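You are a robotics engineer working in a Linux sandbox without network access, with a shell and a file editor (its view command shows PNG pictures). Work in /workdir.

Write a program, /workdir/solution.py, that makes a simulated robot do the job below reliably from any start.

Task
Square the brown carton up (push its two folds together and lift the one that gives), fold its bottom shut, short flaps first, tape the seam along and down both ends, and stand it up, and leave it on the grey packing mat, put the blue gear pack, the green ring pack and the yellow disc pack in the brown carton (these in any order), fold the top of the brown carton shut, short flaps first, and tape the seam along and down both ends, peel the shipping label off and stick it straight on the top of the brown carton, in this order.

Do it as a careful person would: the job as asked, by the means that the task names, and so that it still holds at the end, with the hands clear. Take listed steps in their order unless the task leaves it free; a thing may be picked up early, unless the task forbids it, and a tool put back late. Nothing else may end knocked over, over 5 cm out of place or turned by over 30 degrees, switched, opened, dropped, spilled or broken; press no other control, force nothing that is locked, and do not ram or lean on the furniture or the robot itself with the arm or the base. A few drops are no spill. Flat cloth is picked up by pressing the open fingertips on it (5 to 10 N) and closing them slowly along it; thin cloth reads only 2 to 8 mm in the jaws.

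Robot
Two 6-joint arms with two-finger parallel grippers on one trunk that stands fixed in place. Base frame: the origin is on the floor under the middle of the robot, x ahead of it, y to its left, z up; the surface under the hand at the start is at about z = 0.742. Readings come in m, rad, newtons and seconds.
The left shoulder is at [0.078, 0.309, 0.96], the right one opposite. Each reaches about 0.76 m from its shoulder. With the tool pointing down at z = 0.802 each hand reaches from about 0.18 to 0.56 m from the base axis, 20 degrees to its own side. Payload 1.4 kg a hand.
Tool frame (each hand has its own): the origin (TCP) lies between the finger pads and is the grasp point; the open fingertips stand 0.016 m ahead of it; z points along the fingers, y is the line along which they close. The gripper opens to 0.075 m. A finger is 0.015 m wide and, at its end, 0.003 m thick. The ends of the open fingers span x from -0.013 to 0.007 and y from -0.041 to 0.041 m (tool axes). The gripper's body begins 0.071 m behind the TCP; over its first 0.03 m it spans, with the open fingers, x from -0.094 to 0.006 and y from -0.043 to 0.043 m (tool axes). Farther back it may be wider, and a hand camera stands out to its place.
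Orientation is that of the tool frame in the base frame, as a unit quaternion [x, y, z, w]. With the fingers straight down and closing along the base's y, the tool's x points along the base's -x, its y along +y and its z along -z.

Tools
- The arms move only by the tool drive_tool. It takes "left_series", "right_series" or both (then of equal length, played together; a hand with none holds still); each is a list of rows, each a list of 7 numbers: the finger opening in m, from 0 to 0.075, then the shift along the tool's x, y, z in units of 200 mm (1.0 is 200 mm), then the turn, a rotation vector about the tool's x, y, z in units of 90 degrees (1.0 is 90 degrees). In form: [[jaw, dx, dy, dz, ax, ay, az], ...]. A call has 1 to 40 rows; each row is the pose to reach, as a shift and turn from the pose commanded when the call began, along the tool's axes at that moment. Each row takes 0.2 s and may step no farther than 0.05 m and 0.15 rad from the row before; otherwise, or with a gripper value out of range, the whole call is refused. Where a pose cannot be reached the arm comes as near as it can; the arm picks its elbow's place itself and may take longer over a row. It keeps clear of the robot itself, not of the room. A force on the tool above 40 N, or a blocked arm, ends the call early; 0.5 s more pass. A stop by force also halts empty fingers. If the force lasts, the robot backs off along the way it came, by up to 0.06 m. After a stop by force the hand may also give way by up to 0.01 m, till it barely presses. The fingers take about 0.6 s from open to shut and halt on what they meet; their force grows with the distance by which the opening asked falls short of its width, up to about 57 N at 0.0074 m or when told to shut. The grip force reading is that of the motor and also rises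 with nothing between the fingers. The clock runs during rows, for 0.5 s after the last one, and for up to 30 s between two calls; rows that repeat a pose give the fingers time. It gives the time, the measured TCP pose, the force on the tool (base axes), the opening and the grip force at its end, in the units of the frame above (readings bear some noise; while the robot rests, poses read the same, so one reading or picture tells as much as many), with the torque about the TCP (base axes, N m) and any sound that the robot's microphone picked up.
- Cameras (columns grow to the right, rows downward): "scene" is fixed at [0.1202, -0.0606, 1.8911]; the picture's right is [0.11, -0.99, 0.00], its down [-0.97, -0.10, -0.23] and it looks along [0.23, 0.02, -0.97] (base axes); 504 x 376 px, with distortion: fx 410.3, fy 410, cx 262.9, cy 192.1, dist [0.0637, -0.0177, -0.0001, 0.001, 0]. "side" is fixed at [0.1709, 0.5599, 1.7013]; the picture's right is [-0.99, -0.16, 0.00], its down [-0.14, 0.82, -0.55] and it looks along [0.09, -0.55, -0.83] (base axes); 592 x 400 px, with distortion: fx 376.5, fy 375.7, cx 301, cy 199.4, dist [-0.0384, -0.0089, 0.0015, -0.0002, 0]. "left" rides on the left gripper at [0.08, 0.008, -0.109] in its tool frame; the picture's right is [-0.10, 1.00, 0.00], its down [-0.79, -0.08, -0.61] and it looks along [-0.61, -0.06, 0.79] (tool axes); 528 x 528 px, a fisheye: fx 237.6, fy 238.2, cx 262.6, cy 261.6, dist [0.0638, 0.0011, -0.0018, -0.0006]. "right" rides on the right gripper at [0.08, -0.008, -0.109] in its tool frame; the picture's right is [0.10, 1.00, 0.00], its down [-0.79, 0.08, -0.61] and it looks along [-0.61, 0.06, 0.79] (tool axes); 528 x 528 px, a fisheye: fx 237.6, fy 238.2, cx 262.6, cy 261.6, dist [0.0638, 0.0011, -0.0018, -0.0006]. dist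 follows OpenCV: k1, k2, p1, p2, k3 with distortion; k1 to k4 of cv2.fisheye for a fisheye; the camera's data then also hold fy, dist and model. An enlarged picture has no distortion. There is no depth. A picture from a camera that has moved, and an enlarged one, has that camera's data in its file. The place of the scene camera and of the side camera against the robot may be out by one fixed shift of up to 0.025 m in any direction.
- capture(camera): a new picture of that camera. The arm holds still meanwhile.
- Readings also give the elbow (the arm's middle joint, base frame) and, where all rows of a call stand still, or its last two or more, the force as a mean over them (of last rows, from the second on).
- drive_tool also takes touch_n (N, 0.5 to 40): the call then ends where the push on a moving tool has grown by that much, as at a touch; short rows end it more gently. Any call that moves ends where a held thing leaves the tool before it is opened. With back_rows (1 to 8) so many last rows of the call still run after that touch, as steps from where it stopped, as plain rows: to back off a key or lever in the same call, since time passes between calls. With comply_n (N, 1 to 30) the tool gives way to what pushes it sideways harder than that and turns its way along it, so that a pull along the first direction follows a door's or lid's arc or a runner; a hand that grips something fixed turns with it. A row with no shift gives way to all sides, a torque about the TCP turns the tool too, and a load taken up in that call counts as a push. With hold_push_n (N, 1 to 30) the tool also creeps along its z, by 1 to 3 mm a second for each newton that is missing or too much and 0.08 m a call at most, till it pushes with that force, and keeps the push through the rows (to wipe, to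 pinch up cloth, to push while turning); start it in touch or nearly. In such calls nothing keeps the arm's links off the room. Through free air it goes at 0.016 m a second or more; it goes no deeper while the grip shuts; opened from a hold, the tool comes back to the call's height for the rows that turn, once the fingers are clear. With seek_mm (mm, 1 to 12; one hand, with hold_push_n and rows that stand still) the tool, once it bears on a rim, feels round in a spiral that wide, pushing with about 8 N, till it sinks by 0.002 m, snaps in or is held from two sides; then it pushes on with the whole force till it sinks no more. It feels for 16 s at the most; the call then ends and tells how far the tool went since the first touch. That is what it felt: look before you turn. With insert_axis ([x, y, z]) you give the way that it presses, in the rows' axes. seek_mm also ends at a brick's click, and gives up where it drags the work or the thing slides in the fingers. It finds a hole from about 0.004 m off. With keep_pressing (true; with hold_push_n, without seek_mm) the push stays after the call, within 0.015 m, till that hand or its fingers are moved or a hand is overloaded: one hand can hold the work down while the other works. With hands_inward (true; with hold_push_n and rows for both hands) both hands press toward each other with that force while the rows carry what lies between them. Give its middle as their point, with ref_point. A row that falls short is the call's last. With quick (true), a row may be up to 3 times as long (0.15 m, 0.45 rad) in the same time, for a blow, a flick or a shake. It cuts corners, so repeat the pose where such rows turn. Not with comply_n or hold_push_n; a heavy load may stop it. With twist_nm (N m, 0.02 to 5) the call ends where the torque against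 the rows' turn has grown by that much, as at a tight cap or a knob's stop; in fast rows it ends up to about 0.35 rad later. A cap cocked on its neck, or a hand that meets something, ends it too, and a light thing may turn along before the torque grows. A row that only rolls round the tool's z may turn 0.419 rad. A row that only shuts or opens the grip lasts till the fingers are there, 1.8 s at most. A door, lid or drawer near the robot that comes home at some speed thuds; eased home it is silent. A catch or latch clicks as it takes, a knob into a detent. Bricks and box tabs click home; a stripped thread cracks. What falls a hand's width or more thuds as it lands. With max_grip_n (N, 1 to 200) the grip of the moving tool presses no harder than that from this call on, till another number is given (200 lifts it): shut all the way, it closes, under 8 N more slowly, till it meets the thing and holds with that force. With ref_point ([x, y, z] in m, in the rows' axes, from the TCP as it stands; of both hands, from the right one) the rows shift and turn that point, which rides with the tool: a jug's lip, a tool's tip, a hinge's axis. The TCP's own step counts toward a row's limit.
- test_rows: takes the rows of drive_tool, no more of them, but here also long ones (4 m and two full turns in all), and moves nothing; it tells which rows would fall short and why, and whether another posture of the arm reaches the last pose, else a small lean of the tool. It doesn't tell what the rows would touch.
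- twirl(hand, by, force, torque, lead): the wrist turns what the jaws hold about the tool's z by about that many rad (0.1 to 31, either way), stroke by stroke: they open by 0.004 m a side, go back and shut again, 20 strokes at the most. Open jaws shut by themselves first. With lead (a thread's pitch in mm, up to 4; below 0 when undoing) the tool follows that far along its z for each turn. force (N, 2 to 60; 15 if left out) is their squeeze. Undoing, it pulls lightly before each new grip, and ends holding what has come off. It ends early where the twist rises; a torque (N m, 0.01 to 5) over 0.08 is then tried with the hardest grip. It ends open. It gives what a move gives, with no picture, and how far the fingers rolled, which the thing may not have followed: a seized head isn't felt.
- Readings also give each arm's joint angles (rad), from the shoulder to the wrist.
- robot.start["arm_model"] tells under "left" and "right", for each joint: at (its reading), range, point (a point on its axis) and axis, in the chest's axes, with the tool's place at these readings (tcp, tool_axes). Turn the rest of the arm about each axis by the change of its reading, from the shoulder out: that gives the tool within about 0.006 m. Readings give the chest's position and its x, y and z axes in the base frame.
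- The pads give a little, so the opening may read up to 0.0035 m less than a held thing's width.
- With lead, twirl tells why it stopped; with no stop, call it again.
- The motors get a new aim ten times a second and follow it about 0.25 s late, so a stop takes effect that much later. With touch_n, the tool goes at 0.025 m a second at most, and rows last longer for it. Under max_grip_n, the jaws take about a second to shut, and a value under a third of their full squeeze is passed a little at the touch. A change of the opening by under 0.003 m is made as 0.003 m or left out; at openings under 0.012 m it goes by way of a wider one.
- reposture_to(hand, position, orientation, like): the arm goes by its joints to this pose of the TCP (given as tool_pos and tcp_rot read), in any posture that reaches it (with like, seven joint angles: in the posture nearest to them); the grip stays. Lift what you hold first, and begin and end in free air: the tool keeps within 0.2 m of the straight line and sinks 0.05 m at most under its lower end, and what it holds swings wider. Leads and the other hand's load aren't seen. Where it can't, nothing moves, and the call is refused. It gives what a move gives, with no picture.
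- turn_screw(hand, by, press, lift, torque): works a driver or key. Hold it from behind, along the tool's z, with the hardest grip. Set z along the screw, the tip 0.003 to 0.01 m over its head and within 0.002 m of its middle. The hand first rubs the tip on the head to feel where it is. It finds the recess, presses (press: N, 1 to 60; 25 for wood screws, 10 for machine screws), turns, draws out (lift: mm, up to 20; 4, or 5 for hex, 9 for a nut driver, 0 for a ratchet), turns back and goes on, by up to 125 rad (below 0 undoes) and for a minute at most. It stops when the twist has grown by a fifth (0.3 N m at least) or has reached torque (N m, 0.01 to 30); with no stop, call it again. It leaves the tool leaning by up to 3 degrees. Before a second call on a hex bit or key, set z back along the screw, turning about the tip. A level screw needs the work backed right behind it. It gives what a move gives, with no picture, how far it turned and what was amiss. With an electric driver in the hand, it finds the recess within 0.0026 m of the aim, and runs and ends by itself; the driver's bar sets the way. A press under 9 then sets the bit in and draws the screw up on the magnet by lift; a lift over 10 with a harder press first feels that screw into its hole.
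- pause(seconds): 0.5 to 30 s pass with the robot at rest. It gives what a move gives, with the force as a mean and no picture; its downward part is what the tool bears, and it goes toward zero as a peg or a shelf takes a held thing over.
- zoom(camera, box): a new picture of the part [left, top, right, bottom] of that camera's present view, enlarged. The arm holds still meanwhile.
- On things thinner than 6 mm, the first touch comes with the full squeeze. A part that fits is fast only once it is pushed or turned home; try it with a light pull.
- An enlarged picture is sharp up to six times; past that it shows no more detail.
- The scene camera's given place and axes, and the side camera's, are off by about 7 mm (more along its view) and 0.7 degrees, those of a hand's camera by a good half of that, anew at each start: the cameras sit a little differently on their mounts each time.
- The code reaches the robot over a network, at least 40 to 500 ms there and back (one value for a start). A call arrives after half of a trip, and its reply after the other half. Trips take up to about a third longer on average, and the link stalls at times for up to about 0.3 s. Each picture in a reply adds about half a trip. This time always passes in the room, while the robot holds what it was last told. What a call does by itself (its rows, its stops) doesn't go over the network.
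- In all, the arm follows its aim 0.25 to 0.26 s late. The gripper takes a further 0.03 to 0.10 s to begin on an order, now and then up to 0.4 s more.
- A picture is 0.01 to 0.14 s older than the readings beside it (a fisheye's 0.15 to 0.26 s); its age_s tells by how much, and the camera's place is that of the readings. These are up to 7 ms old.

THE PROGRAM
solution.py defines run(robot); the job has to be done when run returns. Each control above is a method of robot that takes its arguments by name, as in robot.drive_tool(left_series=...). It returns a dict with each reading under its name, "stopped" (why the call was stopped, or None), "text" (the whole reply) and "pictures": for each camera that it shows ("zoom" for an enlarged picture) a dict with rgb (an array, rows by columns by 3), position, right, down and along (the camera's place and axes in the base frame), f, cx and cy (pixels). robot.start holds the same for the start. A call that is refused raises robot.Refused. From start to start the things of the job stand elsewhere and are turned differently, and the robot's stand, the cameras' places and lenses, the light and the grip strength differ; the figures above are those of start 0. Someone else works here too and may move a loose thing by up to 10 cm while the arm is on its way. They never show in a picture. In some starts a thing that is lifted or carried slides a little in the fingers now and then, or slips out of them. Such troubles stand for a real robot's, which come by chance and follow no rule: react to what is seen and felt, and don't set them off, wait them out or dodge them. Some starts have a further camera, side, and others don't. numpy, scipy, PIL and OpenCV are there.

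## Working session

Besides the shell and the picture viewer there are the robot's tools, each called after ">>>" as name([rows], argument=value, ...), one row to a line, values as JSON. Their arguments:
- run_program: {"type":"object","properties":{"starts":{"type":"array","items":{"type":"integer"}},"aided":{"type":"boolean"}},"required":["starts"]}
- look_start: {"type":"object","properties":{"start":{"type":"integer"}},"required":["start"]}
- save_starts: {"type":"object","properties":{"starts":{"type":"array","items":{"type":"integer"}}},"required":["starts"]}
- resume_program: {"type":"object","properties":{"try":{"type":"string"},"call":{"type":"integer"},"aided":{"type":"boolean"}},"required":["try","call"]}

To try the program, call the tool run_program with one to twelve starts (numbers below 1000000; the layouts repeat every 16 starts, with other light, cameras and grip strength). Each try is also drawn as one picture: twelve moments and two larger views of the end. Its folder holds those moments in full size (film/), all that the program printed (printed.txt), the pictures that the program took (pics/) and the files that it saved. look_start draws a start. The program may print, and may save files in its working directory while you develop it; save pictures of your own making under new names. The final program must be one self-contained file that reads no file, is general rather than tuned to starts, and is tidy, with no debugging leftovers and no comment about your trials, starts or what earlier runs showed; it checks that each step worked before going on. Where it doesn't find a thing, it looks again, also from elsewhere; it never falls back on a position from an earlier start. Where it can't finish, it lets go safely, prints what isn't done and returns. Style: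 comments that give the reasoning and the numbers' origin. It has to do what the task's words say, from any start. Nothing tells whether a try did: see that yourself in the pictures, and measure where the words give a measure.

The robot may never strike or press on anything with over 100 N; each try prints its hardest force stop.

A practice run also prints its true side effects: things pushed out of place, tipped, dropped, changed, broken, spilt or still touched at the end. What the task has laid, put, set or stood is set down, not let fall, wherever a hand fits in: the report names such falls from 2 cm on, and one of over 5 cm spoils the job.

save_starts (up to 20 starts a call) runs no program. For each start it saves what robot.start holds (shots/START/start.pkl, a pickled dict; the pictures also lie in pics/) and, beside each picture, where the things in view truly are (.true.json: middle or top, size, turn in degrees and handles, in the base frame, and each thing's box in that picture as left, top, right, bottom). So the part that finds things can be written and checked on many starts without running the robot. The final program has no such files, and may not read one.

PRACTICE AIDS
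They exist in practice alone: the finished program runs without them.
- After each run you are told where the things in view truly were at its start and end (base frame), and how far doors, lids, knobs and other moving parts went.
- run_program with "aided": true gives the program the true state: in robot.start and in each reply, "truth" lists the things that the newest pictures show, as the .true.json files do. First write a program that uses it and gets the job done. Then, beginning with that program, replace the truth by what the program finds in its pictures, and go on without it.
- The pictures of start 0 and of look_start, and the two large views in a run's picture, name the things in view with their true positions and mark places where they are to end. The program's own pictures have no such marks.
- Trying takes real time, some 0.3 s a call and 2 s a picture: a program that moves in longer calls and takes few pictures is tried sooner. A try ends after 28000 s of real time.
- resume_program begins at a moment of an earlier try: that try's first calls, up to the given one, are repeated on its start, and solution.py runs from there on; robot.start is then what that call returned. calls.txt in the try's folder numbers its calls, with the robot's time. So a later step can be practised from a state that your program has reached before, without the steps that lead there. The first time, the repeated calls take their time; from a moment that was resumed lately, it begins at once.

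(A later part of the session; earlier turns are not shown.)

View /workdir/tmp/a.png

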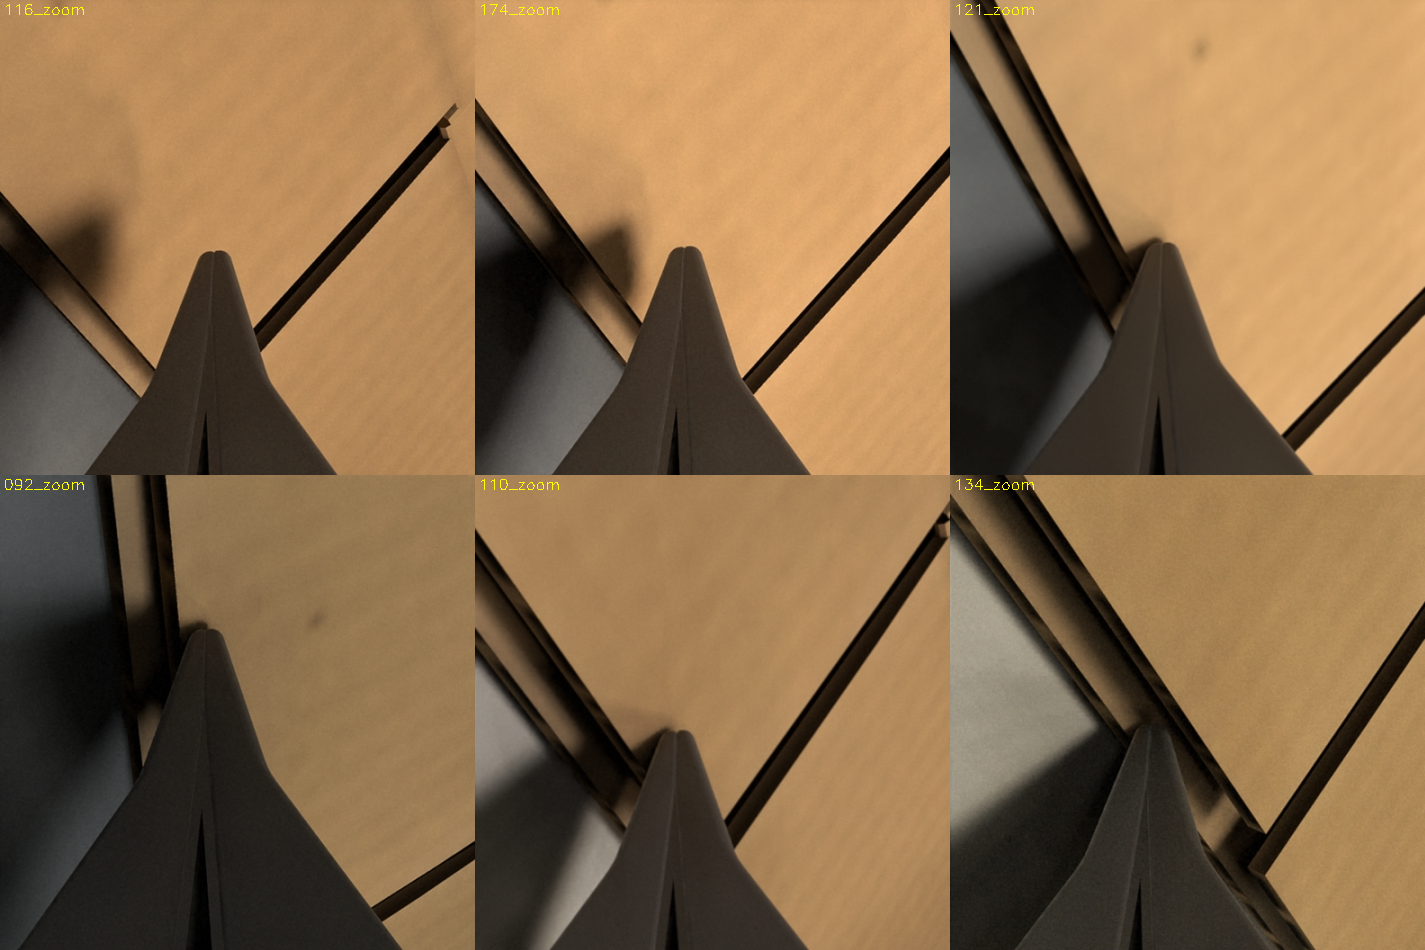

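```bash
cd /workdir; sed -n 18,30p runs/111_start98/log.txt | cut -c1-250; sed -n 104,118p runs/111_start98/calls.txt | cut -c1-250; echo; cat prog/p2_drive.py
```

```text
      err [-2.1 0.7 0.9] -0.1 bbf=0 fbf=0 lbf=0 rbf=-0 btf=0 ftf=0 ltf=0 bw=178 lw=2
== slide the flat carton into reach at call 76, t 134, real 183
    check 79 0.84 0.83 [1 -1 0]
    check 80 0.85 0.76 [-0 -0 -0]
   >> 84 ["left hand out of reach, approached as far as the arm can: row 3 (row 3: the arm would meet the robot's body; short by 0.006 m and 0.017 rad)"]
   >> 85 ["left hand out of reach, approached as far as the arm can: row 1 (row 1: the arm would meet the robot's body; short by 0.015 m and 0.035 rad)"]
END probe [-0.1 2.4] edge -98
   >> 89 ["left hand out of reach, approached as far as the arm can: row 1 (row 1: the arm would meet the robot's body; short by 0.012 m and 0.0 rad)"]
   >> 90 ["left hand out of reach, approached as far as the arm can: row 1 (row 1: the arm would meet the robot's body; short by 0.013 m and 0.0 rad)"]
END   pin [4.5 14.1 33.4] along -7 rise 3.9 higher 0.0 [446 -264 744] -108 t0 b
   opens [-0.03 -0.56 0.66] [456 -242 762] -108 t9 bbf=0 fbf=-0 lbf=1 rbf=-0 btf=0 ftf=-1 ltf=0
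  saw 107 carton 0.97 [435 -308 822] yaw -108.7 [2 2 1 0 -1 1 -0 -1 -1] moved [11 24 -0] [0.1 0.4 -0.5]
      err [0.1 0.4 0.6] 0.4 bbf=0 fbf=1 lbf=-0 rbf=-0 btf=0 ftf=-0 ltf=0 bw=178 lw=2
104 174.6 s drive_tool
105 174.7 s capture
106 180.2 s drive_tool
107 180.4 s capture
108 186.1 s drive_tool
109 186.2 s capture
110 187.9 s drive_tool
111 189.0 s drive_tool
112 190.1 s drive_tool
113 191.1 s drive_tool
114 193.6 s drive_tool
115 193.8 s capture
116 195.4 s drive_tool
117 196.5 s drive_tool
118 197.6 s drive_tool

# ---------------------------------------------------------------------------------------------------------
# Driving the arms
# ---------------------------------------------------------------------------------------------------------
FAR_AWAY = np.array([[9.0, 0, 0, 0]])       # stands for the other arm where that will have made room


def only(good, ways):
    """Puts the ways that aren't good out of reach, so that no plan takes them."""
    return shifted(ways, ~good[:, None, None] * Z * 9)


class Rig:
    """Both arms and the room round them."""

    def __init__(self, robot):
        self.robot = robot
        self.left, self.right = self.arms = Arm("left"), Arm("right")
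        self.heard, self.mat, self.rng = [], None, np.random.default_rng(0)
        self.things = []                        # those that rest on the table and have been found
        # The robot's own crossbar and mast, measured in pictures; the rest is added as it is seen.
        self.boxes = {"crossbar": (pose((0.025, 0, 0.828)), vec(0.14, 0.43, 0.034)),
                      "mast": (pose((-0.06, 0, 1.2)), vec(0.045, 0.045, 0.4)),
                      "table": (pose((0.7, 0, MAT_Z - 0.1)), vec(0.6, 1.2, 0.1))}
        self.read(robot.start)
        self.lose_step(self.arms)

    def other(self, arm):
        return self.right if arm is self.left else self.left

    def read(self, reply):
        for arm in self.arms:
            if arm.name + "_tool_pos" in reply:
                arm.reading = pose(reply[arm.name + "_tool_pos"],
                                   Rotation.from_quat(reply[arm.name + "_tcp_rot"]).as_matrix())
                arm.q = solve(arm.name, arm.reading)[0]     # finer than the rounded joint readings
                arm.gap, arm.force = reply[arm.name + "_finger_gap"], vec(*reply[arm.name + "_ft_force"])
        self.heard += [line for line in reply.get("text", "").splitlines() if line.startswith("heard")]
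        return reply

    def hears(self, sound):
        return any(sound in line for line in self.heard)

    def lose_step(self, arms):
        """After a stop the robot commands about the pose where the hand stands."""
        for arm in arms:
            arm.push, arm.lean, arm.in_step = np.zeros(3), np.zeros(6), False
            arm.command, arm.aim = arm.reading, arm.pose

    def regain_step(self, arm):
        """Rows are relative to the last command; naming a pose outright makes that known exactly again."""
        T = arm.reading
        try:
            self.read(self.robot.reposture_to(hand=arm.name, position=place(T).tolist(),
                                              orientation=Rotation.from_matrix(axes(T)).as_quat().tolist()))
        except self.robot.Refused:
            return
        arm.command, arm.aim, arm.in_step = T, arm.pose, True

    def move(self, ways, pushes=None, step=0.03, rest=0, least=1, **options):
        """Leads each arm of `ways` through its true poses, with equally many for both. `pushes` are the forces
        that the tools exert there (or, given once, at the end). A row covers `step` at most, each stretch has
        `least` rows or more, and `rest` more rows stand still at the end."""
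        ways = {arm: list(np.reshape(way, (-1, 4, 4))) for arm, way in ways.items()}
        count = max(map(len, ways.values()))
        forces, commands = {}, {arm: [] for arm in ways}
        for arm in ways:
            push = np.asarray((pushes or {}).get(arm, arm.push), float)
            forces[arm] = push if push.ndim == 2 else np.linspace(arm.push, push, count + 1)[1:]
        for i in range(count):
            twists = [twist_between(arm.aim, way[i]) for arm, way in ways.items()]
            rows = max(least, *(math.ceil(max(norm(t[:3]) / step, norm(t[3:]) / 0.12) - 1e-6) for t in twists))
            for arm, way in ways.items():
                before = arm.joints(arm.aim)[0]
                for share in np.arange(1, rows + 1) / rows:
                    q = arm.joints(blend(arm.aim, way[i], share))[0]
                    commands[arm].append(arm.command_for(q, arm.push + (forces[arm][i] - arm.push) * share, before))
                    before = q
                arm.aim, arm.push = way[i], forces[arm][i]
        self.send(commands, rest, options)

    def send(self, commands, rest, options):
        """Cuts the commands into rows that the robot takes (0.05 m, 0.15 rad, 40 a call) and plays them."""
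        rows = {arm: [arm.command] for arm in commands}
        for poses in zip(*commands.values()):
            twists = [twist_between(rows[arm][-1], T) for arm, T in zip(commands, poses)]
            count = max(1, *(math.ceil(max(norm(t[:3]) / 0.048, norm(t[3:]) / 0.145)) for t in twists))
            for arm, twist in zip(commands, twists):
                rows[arm] += [nudged(rows[arm][-1], twist * k / count) for k in range(1, count + 1)]
        rows = {arm: poses[1:] + poses[-1:] * rest for arm, poses in rows.items()}
        for first in range(0, max(map(len, rows.values())), 40):
            series = {}
            for arm, poses in rows.items():
                steps = inverse(arm.command) @ np.array(poses[first:first + 40])
                series[arm.name + "_series"] = np.c_[np.full(len(steps), arm.jaw), place(steps) / 0.2,
                                                     to_rotvec(axes(steps)) / (math.pi / 2)].tolist()
                arm.command = poses[first:first + 40][-1]
            try:
                reply = self.read(self.robot.drive_tool(**series, **options))
            except self.robot.Refused as refusal:
                self.lose_step(rows)
                raise Mishap(f"a move was refused ({refusal})")
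            self.check_stop(reply, rows)

    def check_stop(self, reply, arms):
        """A row that falls short by little does no harm: the next free move makes the command known again."""
        if reply["stopped"]:
            for arm in arms:
                if "blocked" in reply["stopped"] and norm(arm.push) > 5:
                    arm.slack = max(0.9 * arm.slack, 0.75)
            self.lose_step(self.arms)
            raise Mishap(f"a move was cut short ({reply['stopped']})")
        if "out of reach" in reply["text"]:
            short = np.array(re.findall(r"short by ([\d.]+) m and ([\d.]+) rad", reply["text"]), float)
            if not len(short) or (short > (0.025, 0.1)).any():
                self.lose_step(arms)
                raise Mishap("a pose was out of reach")
            for arm in arms:
                arm.in_step &= f"{arm.name} hand out of reach" not in reply["text"]

    def shift(self, arm, by, push=None, **options):
        self.move({arm: shifted(arm.aim, by)}, None if push is None else {arm: push}, **options)

    def set_jaw(self, arm, opening, **options):
        arm.jaw = opening
        self.move({arm: arm.aim}, rest=3, **options)

    def obstacles(self, but=()):
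        """The boxes to keep clear of, without those of the things and fixtures named in `but`."""
        return ([box for name, box in self.boxes.items() if name not in but]
                + [box for thing in self.things if thing.name not in but for box in thing.boxes()])

    def freedom(self, arm, tools, gap=None, touched=(), but=(), beside=None, tip=0.02):
        """How well the arm can take each of a stack of tool poses: 1 is amply, under 0 not at all. Ample are
        0.2 rad from a joint's limit, 0.04 m from the other arm (which may be given as the spheres `beside`), and
        0.02 m from the room, less toward the fingertips. Their last `tip` and the load may touch the table
        and the boxes `touched`."""
        q, room = arm.joints(tools)
        free, able = room / 0.2, room > 0
        spheres = arm.spheres(q[able], gap)
        behind = ((carry(tools[able], TIP)[:, None] - spheres[..., :3]) * tools[able][:, None, :3, 2]).sum(-1)
        behind[:, HAND_SPHERES:] = 1
        ample = np.clip(0.2 * behind, 0.005, 0.02)
        shares = [box_gaps(spheres, box) / ample for box in self.obstacles([*but, "table"])]
        behind[:, ARM_SPHERES:] = -1
        shares += [np.where(behind < tip, 1, box_gaps(spheres, box) / ample)
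                   for box in [*touched, self.boxes["table"]]]
        apart = sphere_gap(spheres, self.other(arm).body() if beside is None else beside)
        free[able] = np.min([free[able], np.min(shares, (0, 2)), (apart - 0.01) / 0.03, own_gap(spheres) / 0.015], 0)
        return np.minimum(free, 1)

    def plan(self, arm, what, make, ranges, checks, enough=0.1, **scene):
        """Searches for a good way to do something. `make` turns columns of values from the `ranges` (least, best,
        most; without a best one, all are as good) into a stack of ways, each a few tool poses, and further stacks.
        `checks` names the poses to check, with those arguments of `freedom` in which they differ from `scene`.
        Gives the best way and what belongs to it, if its freedom is `enough`."""
        low, best, high = np.transpose([r if len(r) == 3 else (r[0], np.mean(r), r[1]) for r in ranges])
        wished = np.array([len(r) == 3 for r in ranges])
        shares = self.rng.uniform(-1, 1, (600, len(best))) * np.linspace(0, 1, 600)[:, None] ** (0.4 * wished)

        def merit():
            return np.where(free > 0, np.sqrt(np.abs(free)), 2 * free) - (shares ** 2 * wished).sum(1) / 8

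        for spread in (0.3, 0.25, 0.2, 0.15, 0.1, 0.1, 0.05):
            values = best + shares * np.where(shares < 0, best - low, high - best)
            made = make(*values.T)
            ways = made[0][:, list(checks)]
            q, room = arm.joints(ways)
            steps = twist_between(ways[:, :-1], ways[:, 1:])
            jumps = np.abs(np.diff(q, axis=1)).max(-1) - 6 * norm(steps[..., :3]) - 1.5 * norm(steps[..., 3:])
            free = np.minimum(np.minimum(room.min(1), 0.5 - jumps.max(1, initial=0)) / 0.2, 1)
            # Reach is quick to check and bounds the merit, so only promising ways are checked against the room.
            checked = np.zeros(len(ways), bool)
            while checked.sum() < 240 and not checked[np.argsort(-merit())[:8]].all():
                some = np.argsort(np.where(checked, np.inf, -merit()))[:40]
                checked[some] = True
                for k, special in enumerate(checks.values()):
                    free[some] = np.minimum(free[some], self.freedom(arm, ways[some, k], **{**scene, **special}))
            top = np.argsort(np.where(checked, -merit(), np.inf))[:8]
            if free[top[0]] > (0.9 if spread > 0.2 else 0.5) and merit()[top[0]] > 0.75 - (0.3 - spread) * 4:
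                break
            more = shares[self.rng.choice(top, 200)] + self.rng.normal(0, spread, (200, len(best)))
            shares = np.vstack([shares[top], np.clip(more, -1, 1)])
        explain(self, arm, what, ways[top[0]], free[top[0]], values[top[0]], checks, scene)  #dev
        if free[top[0]] < enough:
            raise Mishap(f"the {arm.name} hand has no room to {what}")
        return [column[top[0]] for column in made]

    def park(self, arm, jaw=None):
        """Out to its own side, clear of the other arm's work."""
        s = MIRROR[arm.name]
        self.travel(arm, pose((0.27, -s * 0.47, 1.03), attitude(-s * 30, 15)), jaw)

    def travel(self, arm, goal, jaw=None, but=(), margin=0.02):
        """Takes the hand to a pose by a free way. `but` names what it need not keep clear of."""
        if not arm.in_step:
            self.regain_step(arm)
        q, room = arm.joints(goal)
        if room < 0:
            raise Mishap(f"the {arm.name} hand can't reach a pose")
        arm.idle, other = False, self.other(arm)
        if other.idle and sphere_gap(arm.spheres(np.linspace(arm.joints(arm.aim)[0], q, 8)), other.body()).min() < 0.03:
            self.park(other)
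        jaw = arm.jaw if jaw is None else jaw
        arm.jaw = max(arm.jaw, jaw)     # planned with the wider of the two openings
        paths = [plan_path(arm, q, self.obstacles(but), other.body(), margin, seed) for seed in range(6 if arm.held else 1)]
        ways = [arm.tool(np.vstack([np.linspace(a, b, int(np.abs(b - a).max() / 0.1) + 2)[1:] for a, b in zip(path, path[1:])]))
                for path in paths]

        def risk(way):
            """A load may slip out, so it is carried low, and near enough to be taken up again."""
            load = carry(way @ arm.load, arm.held.spheres[:, :3])
            beyond = np.maximum(norm((load.mean(1) - ARM_BASE[arm.name])[:, :2]) - 0.45, 0)
            return (load[..., 2].max(1) - TABLE_Z + 3 * beyond).sum()

        ways.sort(key=risk if arm.held else len)
        arm.jaw = jaw
        self.move({arm: ways[0]}, {arm: np.zeros(3)}, step=0.04, rest=1)

    def settle(self, arm, T, tolerance=0.001, **options):
        """Goes to a pose in free air and works off what the joints' friction leaves over."""
        self.move({arm: T}, rest=1, **options)
        for _ in range(3):
            miss = carry(T, arm.point) - arm.where()
            if np.abs(miss).max() < tolerance:
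                break
            self.shift(arm, 0.7 * miss, rest=1)
```

```bash
cd /workdir; for s in 34 110 39 55 102 108 20; do echo == $s; grep -nE ">>|pin |pin the|lift the|probe|slide the flat|square" runs/111_start$s/log.txt | cut -c1-220 | head -12; done; grep -c "robot's body" runs/110_start*/log.txt; cat prog/p1_arm.py
```

```text
== 34
23:== slide the flat carton into reach at call 82, t 146, real 197
26:   >> 89 ["left hand out of reach, approached as far as the arm can: row 2 (row 2: the arm would meet the robot's body; short by 0.006 m and 0.017 rad)"]
27:END probe [0.1 1.5] edge -98
28:END   pin [1.8 4.4 10.9] along -15 rise 3.9 higher 0.0 [448 -265 744] -108 t0 b
36:Trouble with the step 'square the carton up': the carton is not to be seen.
43:Trouble with the step 'square the carton up': the carton is not to be seen.
50:Trouble with the step 'square the carton up': the carton is not to be seen.
== 110
19:== slide the flat carton into reach at call 53, t 112, real 155
22:   >> 63 ["left hand out of reach, approached as far as the arm can: row 3 (row 3: the arm would meet the robot's body; short by 0.01 m and 0.035 rad)"]
23:END probe [-1.6 -0.6] edge -78
24:END   pin [0.8 2.0 8.1] along -28 rise 5.1 higher 0.0 [426 -248 744] -106 t0 b
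32:Trouble with the step 'square the carton up': the carton is not to be seen.
39:Trouble with the step 'square the carton up': the carton is not to be seen.
46:Trouble with the step 'square the carton up': the carton is not to be seen.
== 39
18:== slide the flat carton into reach at call 72, t 115, real 161
21:END probe [-1.6 -0.9] edge 47
22:END   pin [1.8 5.1 10.8] along 15 rise 4.6 higher 0.0 [516 -208 747] -102 t2 b
38:END probe [-1.4 -0.4] edge 34
39:END   pin [0.1 0.5 3.2] along 15 rise 4.6 higher 2.0 [531 -207 747] -109 t1 b
43:== square the carton up at call 157, t 262, real 351
== 55
22:== slide the flat carton into reach at call 92, t 164, real 207
25:END probe [-1.3 -0.5] edge 42
26:END   pin [-0.3 0.1 3.3] along 15 rise 4.6 higher 0.0 [521 -208 746] -104 t1 b
30:== square the carton up at call 124, t 219, real 284
== 102
24:== slide the flat carton into reach at call 74, t 138, real 197
27:END probe [-0.4 0.7] edge -111
28:END   pin [0.8 -2.3 3.3] along -13 rise 4.2 higher 0.0 [460 -175 744] -112 t0 b
32:== square the carton up at call 101, t 186, real 271
== 108
9:   >> 44 ['stopped in row 5 (left hand): the held thing left the tool; the commanded pose is now the measured one']
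22:== slide the flat carton into reach at call 90, t 171, real 218
25:END probe [0.5 1.5] edge -34
26:END   pin [3.2 -0.4 4.5] along 10 rise 4.3 higher 0.0 [495 -221 744] -108 t0 b
30:== square the carton up at call 122, t 235, real 306
== 20
20:== slide the flat carton into reach at call 68, t 115, real 159
23:END probe [-2.0 -1.2] edge 27
24:END   pin [-1.2 2.2 3.7] along 15 rise 4.6 higher 0.0 [536 -166 744] -111 t0 b
28:== square the carton up at call 96, t 166, real 229
runs/110_start100/log.txt:0
runs/110_start101/log.txt:0
runs/110_start102/log.txt:0
runs/110_start103/log.txt:0
runs/110_start104/log.txt:3
runs/110_start106/log.txt:4
runs/110_start108/log.txt:0
runs/110_start110/log.txt:0
runs/110_start111/log.txt:0
runs/110_start96/log.txt:2
runs/110_start98/log.txt:2
runs/110_start99/log.txt:0
# ---------------------------------------------------------------------------------------------------------
# The arms: kinematics, shape and softness
# ---------------------------------------------------------------------------------------------------------
MIRROR = {"left": -1, "right": 1}
# Link sizes and joint ranges are those of robot.start["arm_model"], without its idle third joint.
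ARM_BASE = {"left": vec(0.06, 0.3, 0.96), "right": vec(0.06, -0.3, 0.96)}
UPPER_ARM, FOREARM, WRIST_DROP = vec(0, 0, 0.264), vec(0.245, 0, 0.06), 0.074
SHOULDER_OUT, WRIST_TO_TCP = 0.02, vec(0.044, 0, 0.1663)
JOINT_LOW = vec(-2.583, -1.536, 0.035, -1.536, 0.035, -2.059)
JOINT_HIGH = vec(3.019, 2.059, 3.054, 1.536, 3.107, 2.059)
DOWN = np.diag([-1.0, 1.0, -1.0])
OPEN = 0.075
TIP = vec(0, 0, 0.016)

# Identified from the lag of the joint readings behind their commands: stiffness (N m/rad), the dead band
# that friction leaves (rad), and how that band widens with the joint's load (rad/N m).
STIFFNESS = vec(80, 80, 80, 10, 10, 10)
DEAD_BAND = vec(0.0068, 0.009, 0.003, 0.020, 0.0185, 0.015)
DEAD_BAND_PER_LOAD = vec(0, 0.002, 0.0033, 0.004, 0, 0)
DROOP = vec(0, 0.0003, 0.0008, 0, 0, 0)
# With its command about 0.1 m or 0.27 rad off its pose, the robot takes an arm for blocked.
MOST_OFFSET = vec(0.088, 0.255)
# Identified from hand pictures of the mat: play (rad) and give (rad/N m) between motor and link.
PLAY = np.radians([0.17, 0.09, 0.04, 0.07, 0.16, 0.15])
GIVE = np.radians([0.05, 0.05, 0.03, 0.45, 0.65, 0.7])
# What differs from one day to the next, and by about how much: six joint offsets, the shift and turn of the
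# arm's base, and the shift and turn of the camera on its mount.
ERROR_MEAN = np.r_[np.zeros(9), 0, np.radians(-0.9), 0, np.zeros(6)]
ERROR_SD = np.r_[np.radians([0.5, 0.6, 0.6, 3, 2.5, 2.5]), 0.025, 0.025, 0.008, np.radians([0.25, 0.5, 1.5]),
                 np.full(3, 0.0045), np.radians([0.5] * 3)]


def attitude(azimuth, tilt, roll=0):
    """Tool axes: from straight down the fingers tilt toward the azimuth. At roll 0 the camera is below."""
    return turn(Z, azimuth) @ turn(Y, -np.asarray(tilt)) @ turn(Z, roll) @ DOWN


def holding(p, R, point=TIP):
    """The tool pose with axes R that brings the tool's point to p."""
    return pose(p - (R @ np.asarray(point)[..., None])[..., 0], R)


def chain(name, q):
    """Tool pose, and each joint's axis and a point on it."""
    s, q = MIRROR[name], np.asarray(q)
    yaw = spin(Z, s * q[..., 0])
    forearm = yaw @ spin(Y, q[..., 1] + q[..., 2] - math.pi / 2)
    wrist = forearm @ spin(Y, q[..., 3] - math.pi / 2)
    R = wrist @ spin(X, -s * (q[..., 4] - math.pi / 2)) @ spin(Z, -s * q[..., 5]) @ DOWN
    shoulder = ARM_BASE[name] + yaw[..., 0] * SHOULDER_OUT
    elbow = shoulder + yaw @ spin(Y, q[..., 1]) @ UPPER_ARM
    upper_wrist = elbow + forearm @ FOREARM
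    lower_wrist = upper_wrist - wrist[..., 2] * WRIST_DROP
    across = yaw[..., 1]
    joint_axes = np.stack([s * yaw[..., 2], across, across, across, -s * wrist[..., 0], s * R[..., 2]], -2)
    pivots = np.stack([0 * shoulder + ARM_BASE[name], shoulder, elbow, upper_wrist, lower_wrist, lower_wrist], -2)
    return pose(lower_wrist + R @ WRIST_TO_TCP, R), joint_axes, pivots


def solve(name, T):
    """Elbow-up joint angles for a tool pose, and how far (about rad) the arm is from being all but stretched out.
    In the last 5 mm, the joints' friction reads as a force of 40 N."""
    s = MIRROR[name]
    w = place(T) - axes(T) @ WRIST_TO_TCP - ARM_BASE[name]
    yaw = np.arctan2(w[..., 1], w[..., 0])
    M = spin(Z, -yaw) @ axes(T) @ DOWN
    pitch = np.arctan2(M[..., 0, 2], M[..., 2, 2])
    out = norm(w[..., :2]) - SHOULDER_OUT + WRIST_DROP * np.sin(pitch)
    up = w[..., 2] + WRIST_DROP * np.cos(pitch)
    a, b, c = norm(UPPER_ARM), norm(FOREARM), np.hypot(out, up)
    bend = np.arccos(np.clip((c * c - a * a - b * b) / (2 * a * b), -1, 1))
    shoulder = np.arctan2(out, up) - np.arctan2(b * np.sin(bend), a + b * np.cos(bend))
    elbow = bend + math.atan2(FOREARM[2], FOREARM[0])
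    q = [s * yaw, shoulder, elbow, wrap(pitch - shoulder - elbow + math.pi, 2 * math.pi),
         math.pi / 2 + s * np.arcsin(np.clip(M[..., 1, 2], -1, 1)), -s * np.arctan2(M[..., 1, 0], M[..., 1, 1])]
    return np.stack(q, -1), (a + b - c - 0.005) * 10


def beads(start, end, count, radius):
    """A row of spheres (x, y, z, radius)."""
    return np.c_[np.linspace(start, end, count), np.full(count, radius)]


def camera_place(name):
    return vec(0.08, -MIRROR[name] * 0.008, -0.109)


def hand_spheres(name, gap):
    """The hand in its tool frame, measured in pictures: two tapering fingers, their carriages, the rail, the
    motor and the camera on its stalk."""
    finger = np.vstack([beads((0.005, 0.002, 0.006), (0.007, 0.002, -0.05), 5, 0.002),
                        beads((-0.015, 0.002, 0.004), (-0.09, 0.002, -0.05), 6, 0.002),
                        beads((0.004, 0.006, 0.003), (0.006, 0.033, -0.05), 5, 0.002),
                        beads((-0.015, 0.006, 0.003), (-0.06, 0.033, -0.05), 5, 0.002),
                        beads((0.004, 0.002, 0.014), (-0.006, 0.002, 0.014), 2, 0.002),
                        beads((0, 0.026, -0.062), (-0.092, 0.026, -0.062), 5, 0.012)]) + vec(0, gap / 2, 0, 0)
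    rail = [beads((-0.002, y, -0.08), (-0.086, y, -0.08), 4, 0.012) for y in (-0.033, 0, 0.033)]
    return np.vstack([finger, finger * vec(1, -1, 1, 1), *rail,
                      beads((-0.044, 0, -0.115), (-0.044, 0, -0.175), 3, 0.033),
                      beads((0, 0, -0.12), (0.06, 0, -0.115), 4, 0.009), np.r_[camera_place(name), 0.018]])


HAND_SPHERES = len(hand_spheres("left", 0))
ARM_SPHERES = HAND_SPHERES + 13     # with those of the links; those of a load follow


def leading(R, direction):
    """The corner of the shut fingertips that lies foremost in a direction, in the tool's frame."""
    corners = np.array([(x, y, TIP[2]) for x in (-0.008, 0.005) for y in (-0.003, 0.003)])
    return corners[np.argmax((np.asarray(direction)[..., None, :] @ R @ corners.T)[..., 0, :], -1)]


def gripping(R, direction):
    """Whether the shut fingertips hold on card when they press that way. They do with their outer side, and
    slide with their end or their narrow edges."""
    return np.abs(R[..., 1] @ direction) > 0.68


def rise_of(R, points):
    """How far points of the tool lie above the lowest corner of its shut fingertips."""
    return (R @ (points - leading(R, -Z))[..., None])[..., 2, 0]


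def carry_spheres(T, spheres):
    centres = carry(T, spheres[:, :3])
    return np.concatenate([centres, np.broadcast_to(spheres[:, 3:], centres.shape[:-1] + (1,))], -1)


class Arm:
    """One arm: what it reads, what it was told, and the model that links both to where the hand truly is."""

    def __init__(self, name):
        self.name = name
        self.error, self.error_cov = ERROR_MEAN, np.diag(ERROR_SD ** 2)
        self.reading = self.q = self.gap = self.force = None
        self.command = None                     # the pose that the robot was last told, as it reads poses
        self.aim = None                         # the true pose that was meant by it
        self.in_step = False                    # False after a stop, when the command is only roughly known
        self.idle = False                       # True while it only stands where its last task has left it
        self.jaw = OPEN
        self.tints = []                         # the colour cast of its camera, picture by picture
        self.lean = np.zeros(6)                 # -1..1: on which side of its dead band each joint trails
        self.push, self.point = np.zeros(3), TIP    # the force that the tool is to exert, and where
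        self.held, self.load = None, np.eye(4)      # the thing that it carries, and its pose in the tool's frame
        self.slack = 1                              # the share of MOST_OFFSET that its pushes may use
        self.source = None                          # where that thing lay, and the opening with which it was taken

    @property
    def weight(self):
        return 9.81 * self.held.mass if self.held else 0

    def base(self, error=None):
        error = self.error if error is None else error
        return nudged(pose(ARM_BASE[self.name]), error[6:12]) @ pose(-ARM_BASE[self.name])

    def set_error(self, error):
        """With a new model, the standing command means another pose."""
        meant = self.joints(self.aim)[0] - self.error[:6]
        self.error, self.aim = error, self.pose_at(meant, error)

    def torques(self, q, push):
        """Joint torques from the arm's own weight (link masses estimated), and from the load and the push."""
        T, joint_axes, pivots = chain(self.name, q)

        def of(point, force, joints=6):
            return (np.cross(point - pivots, force) * joint_axes).sum(1) * (np.arange(6) < joints)

        links = [((pivots[j] + pivots[j + 1]) / 2, mass, j + 1) for j, mass in ((1, 1.2), (2, 0.9), (3, 0.45))]
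        links += [(pivots[4], 0.35, 5), (carry(T, (-0.035, 0, -0.1)), 0.75, 6)]
        own = sum(of(centre, -9.81 * mass * Z, joints) for centre, mass, joints in links)
        return own, of(place(T @ self.load), -self.weight * Z) + of(carry(T, self.point), -push)

    def link_angles(self):
        """The links' angles by the readings, but for the joint offsets."""
        return self.q - PLAY * self.lean + GIVE * sum(self.torques(self.q, self.push))

    def pose_at(self, link_angles, error):
        return self.base(error) @ chain(self.name, link_angles + error[:6])[0]

    @property
    def pose(self):
        return self.pose_at(self.link_angles(), self.error)

    def where(self):
        return carry(self.pose, self.point)

    def lag(self):
        return carry(self.aim, self.point) - self.where()

    def joints(self, T):
        """True joint angles for true tool poses, and the room (rad) that is left to the nearest limit."""
        q, slack = solve(self.name, inverse(self.base()) @ T)
        read = q - self.error[:6]
        return q, np.minimum(np.minimum(read - JOINT_LOW, JOINT_HIGH - read).min(-1), slack)

    def tool(self, q):
        return self.base() @ chain(self.name, q)[0]

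    def spheres(self, q, gap=None):
        """The arm, the hand and its load as spheres, for true joint angles."""
        T, joint_axes, pivots = chain(self.name, q)
        shoulder, elbow, upper, lower = (pivots[..., j, :] for j in (1, 2, 3, 4))
        out = -MIRROR[self.name] * joint_axes[..., 4, :]
        along = unit(upper - elbow)
        raised = elbow + 0.058 * unit(np.cross(along, joint_axes[..., 1, :])) + 0.014 * along
        # Round the elbow, the radii are those by which the robot keeps its arms apart (probed with test_rows).
        rows = [(lower + out * 0.04, lower + out * 0.075, (0.034, 0.034)), (upper, upper + out * 0.06, (0.036, 0.036)),
                (raised, upper, (0.04, 0.064, 0.042, 0.038, 0.038, 0.038)),
                ((shoulder + elbow) / 2, elbow, (0.046, 0.051, 0.059))]
        links = np.stack([np.concatenate([a + (b - a) * k / (len(radii) - 1), 0 * a[..., :1] + radius], -1)
                          for a, b, radii in rows for k, radius in enumerate(radii)], -2)
        hand = carry_spheres(T, hand_spheres(self.name, self.jaw if gap is None else gap))
        load = [carry_spheres(T @ self.load, self.held.spheres)] if self.held else []
        spheres = np.concatenate([hand, links, *load], -2)
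        spheres[..., :3] = spheres[..., :3] @ axes(self.base()).T + place(self.base())
        return spheres

    def body(self):
        return self.spheres(self.joints(self.aim)[0])

    def bearable(self, push, most=20):
        """The push, cut down to `most` N and to what the soft arm bears."""
        q = self.joints(self.aim)[0]
        pushes = np.outer(np.linspace(1, 0.3, 15), push * min(1, most / (norm(push) + 1e-9)))
        told = q - np.array([self.torques(q, push)[1] for push in pushes]) / STIFFNESS
        offsets = norm(twist_between(self.tool(q), self.tool(told)).reshape(-1, 2, 3))
        return next(iter(pushes[(offsets < self.slack * MOST_OFFSET).all(1)]), pushes[-1])

    def command_for(self, q, push, before):
        """The command that brings the links to q with the tool exerting `push`: it leads the joints by their
        dead band, on the side toward which they go, and by their load over their stiffness."""
        self.lean = np.clip(self.lean + (q - before) / 0.002, -1, 1)
        own, load = self.torques(q, push)
        motor = q - self.error[:6] + PLAY * self.lean - GIVE * (own + load)
        band = DEAD_BAND + DEAD_BAND_PER_LOAD * np.abs(own + load)
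        told = np.clip(motor + band * self.lean - DROOP * own - load / STIFFNESS, JOINT_LOW + 0.01, JOINT_HIGH - 0.01)
        told[2] = max(told[2], 0.3)     # short of the stretched arm, which the robot calls out of reach
        return chain(self.name, told)[0]


# ---------------------------------------------------------------------------------------------------------
# Keeping clear. Obstacles are boxes (pose, half sizes), by name.
# ---------------------------------------------------------------------------------------------------------
def box_gaps(spheres, box):
    frame, half = box
    outside = np.abs((spheres[..., :3] - place(frame)) @ axes(frame)) - half
    return norm(np.maximum(outside, 0)) + np.minimum(outside.max(-1), 0) - spheres[..., 3]


def sphere_gap(spheres, others):
    """Least gap between each set of spheres of a stack and one other set."""
    a, b = spheres[..., :3], others[:, :3]
    squares = (a * a).sum(-1)[..., None] + (b * b).sum(-1) - 2 * a @ b.T
    return (np.sqrt(np.maximum(squares, 0)) - spheres[..., 3:] - others[:, 3]).min((-1, -2))


def own_gap(spheres):
    """Least gap between a hand and its own upper arm and base, with the radii that test_rows asks for."""
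    middle, elbow = spheres[..., ARM_SPHERES - 3, :3], spheres[..., ARM_SPHERES - 1, :3]
    shoulder = 2 * middle - elbow
    own = np.stack([shoulder - 0.1 * Z, shoulder - 0.05 * Z, shoulder, (shoulder + middle) / 2, middle], -2)
    hand = spheres[..., :HAND_SPHERES:3, None, :]
    return (norm(hand[..., :3] - own[..., None, :, :]) - hand[..., 3] - 0.06).min((-1, -2))


def gaps(spheres, boxes, other_arm):
    """Least gap to each box, to the other arm and to the arm's own base."""
    return np.stack([box_gaps(spheres, box).min(-1) for box in boxes]
                    + [sphere_gap(spheres, other_arm), own_gap(spheres)], -1)


def plan_path(arm, goal, boxes, other_arm, margin, seed):
    """The corners of a joint path to `goal`, by two trees that grow toward each other (RRT-connect), then cut short.
    It keeps the margin from everything that its two ends keep it from."""
    start = arm.joints(arm.aim)[0]
    rng = np.random.default_rng(seed)
    weight = vec(0.5, 0.45, 0.35, 0.25, 0.2, 0.12)      # about how far the hand moves per rad of each joint
    at_ends = gaps(arm.spheres(np.array([start, goal])), boxes, other_arm)

    def free(a, b):
        q = np.linspace(a, b, int(norm((b - a) * weight) / 0.012) + 2)
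        # Near an end that lies closer to something, the margin shrinks to what that end has.
        eased = [gap - 0.003 + 0.15 * norm((q - end) * weight)[:, None] for gap, end in zip(at_ends, (start, goal))]
        return (gaps(arm.spheres(q), boxes, other_arm) >= np.minimum(margin, np.minimum(*eased))).all()

    def branch(tree, node):
        return branch(tree, node[1]) + [node[0]] if node else []

    if free(start, goal):
        return [start, goal]
    low = np.maximum(np.minimum(start, goal) - 0.7, JOINT_LOW + arm.error[:6] + vec(0, 0, 0.4, 0.1, 0.1, 0.1))
    high = np.minimum(np.maximum(start, goal) + 0.7, JOINT_HIGH + arm.error[:6] - 0.1)
    trees = [[(start, None)], [(goal, None)]]
    for count in range(3000):
        tree, facing = trees[count % 2], trees[1 - count % 2]
        target = rng.uniform(low, high)
        near = min(tree, key=lambda node: norm((node[0] - target) * weight))
        new = near[0] + (target - near[0]) * min(1, rng.uniform(0.03, 0.25) / norm((target - near[0]) * weight))
        if free(near[0], new):
            tree.append((new, near))
            meet = min(facing, key=lambda node: norm((node[0] - new) * weight))
            if free(new, meet[0]):
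                path = (branch(tree, tree[-1]) + branch(facing, meet)[::-1])[::1 - 2 * (count % 2)]
                break
    else:
        raise Mishap(f"the {arm.name} hand finds no free way")
    for _ in range(25):
        i, j = np.sort(rng.integers(0, len(path) - 1, 2))
        a, b = (path[k] + (path[k + 1] - path[k]) * rng.random() for k in (i, j))
        if i < j and free(a, b):
            path = path[:i + 1] + [a, b] + path[j + 1:]
    return path
```

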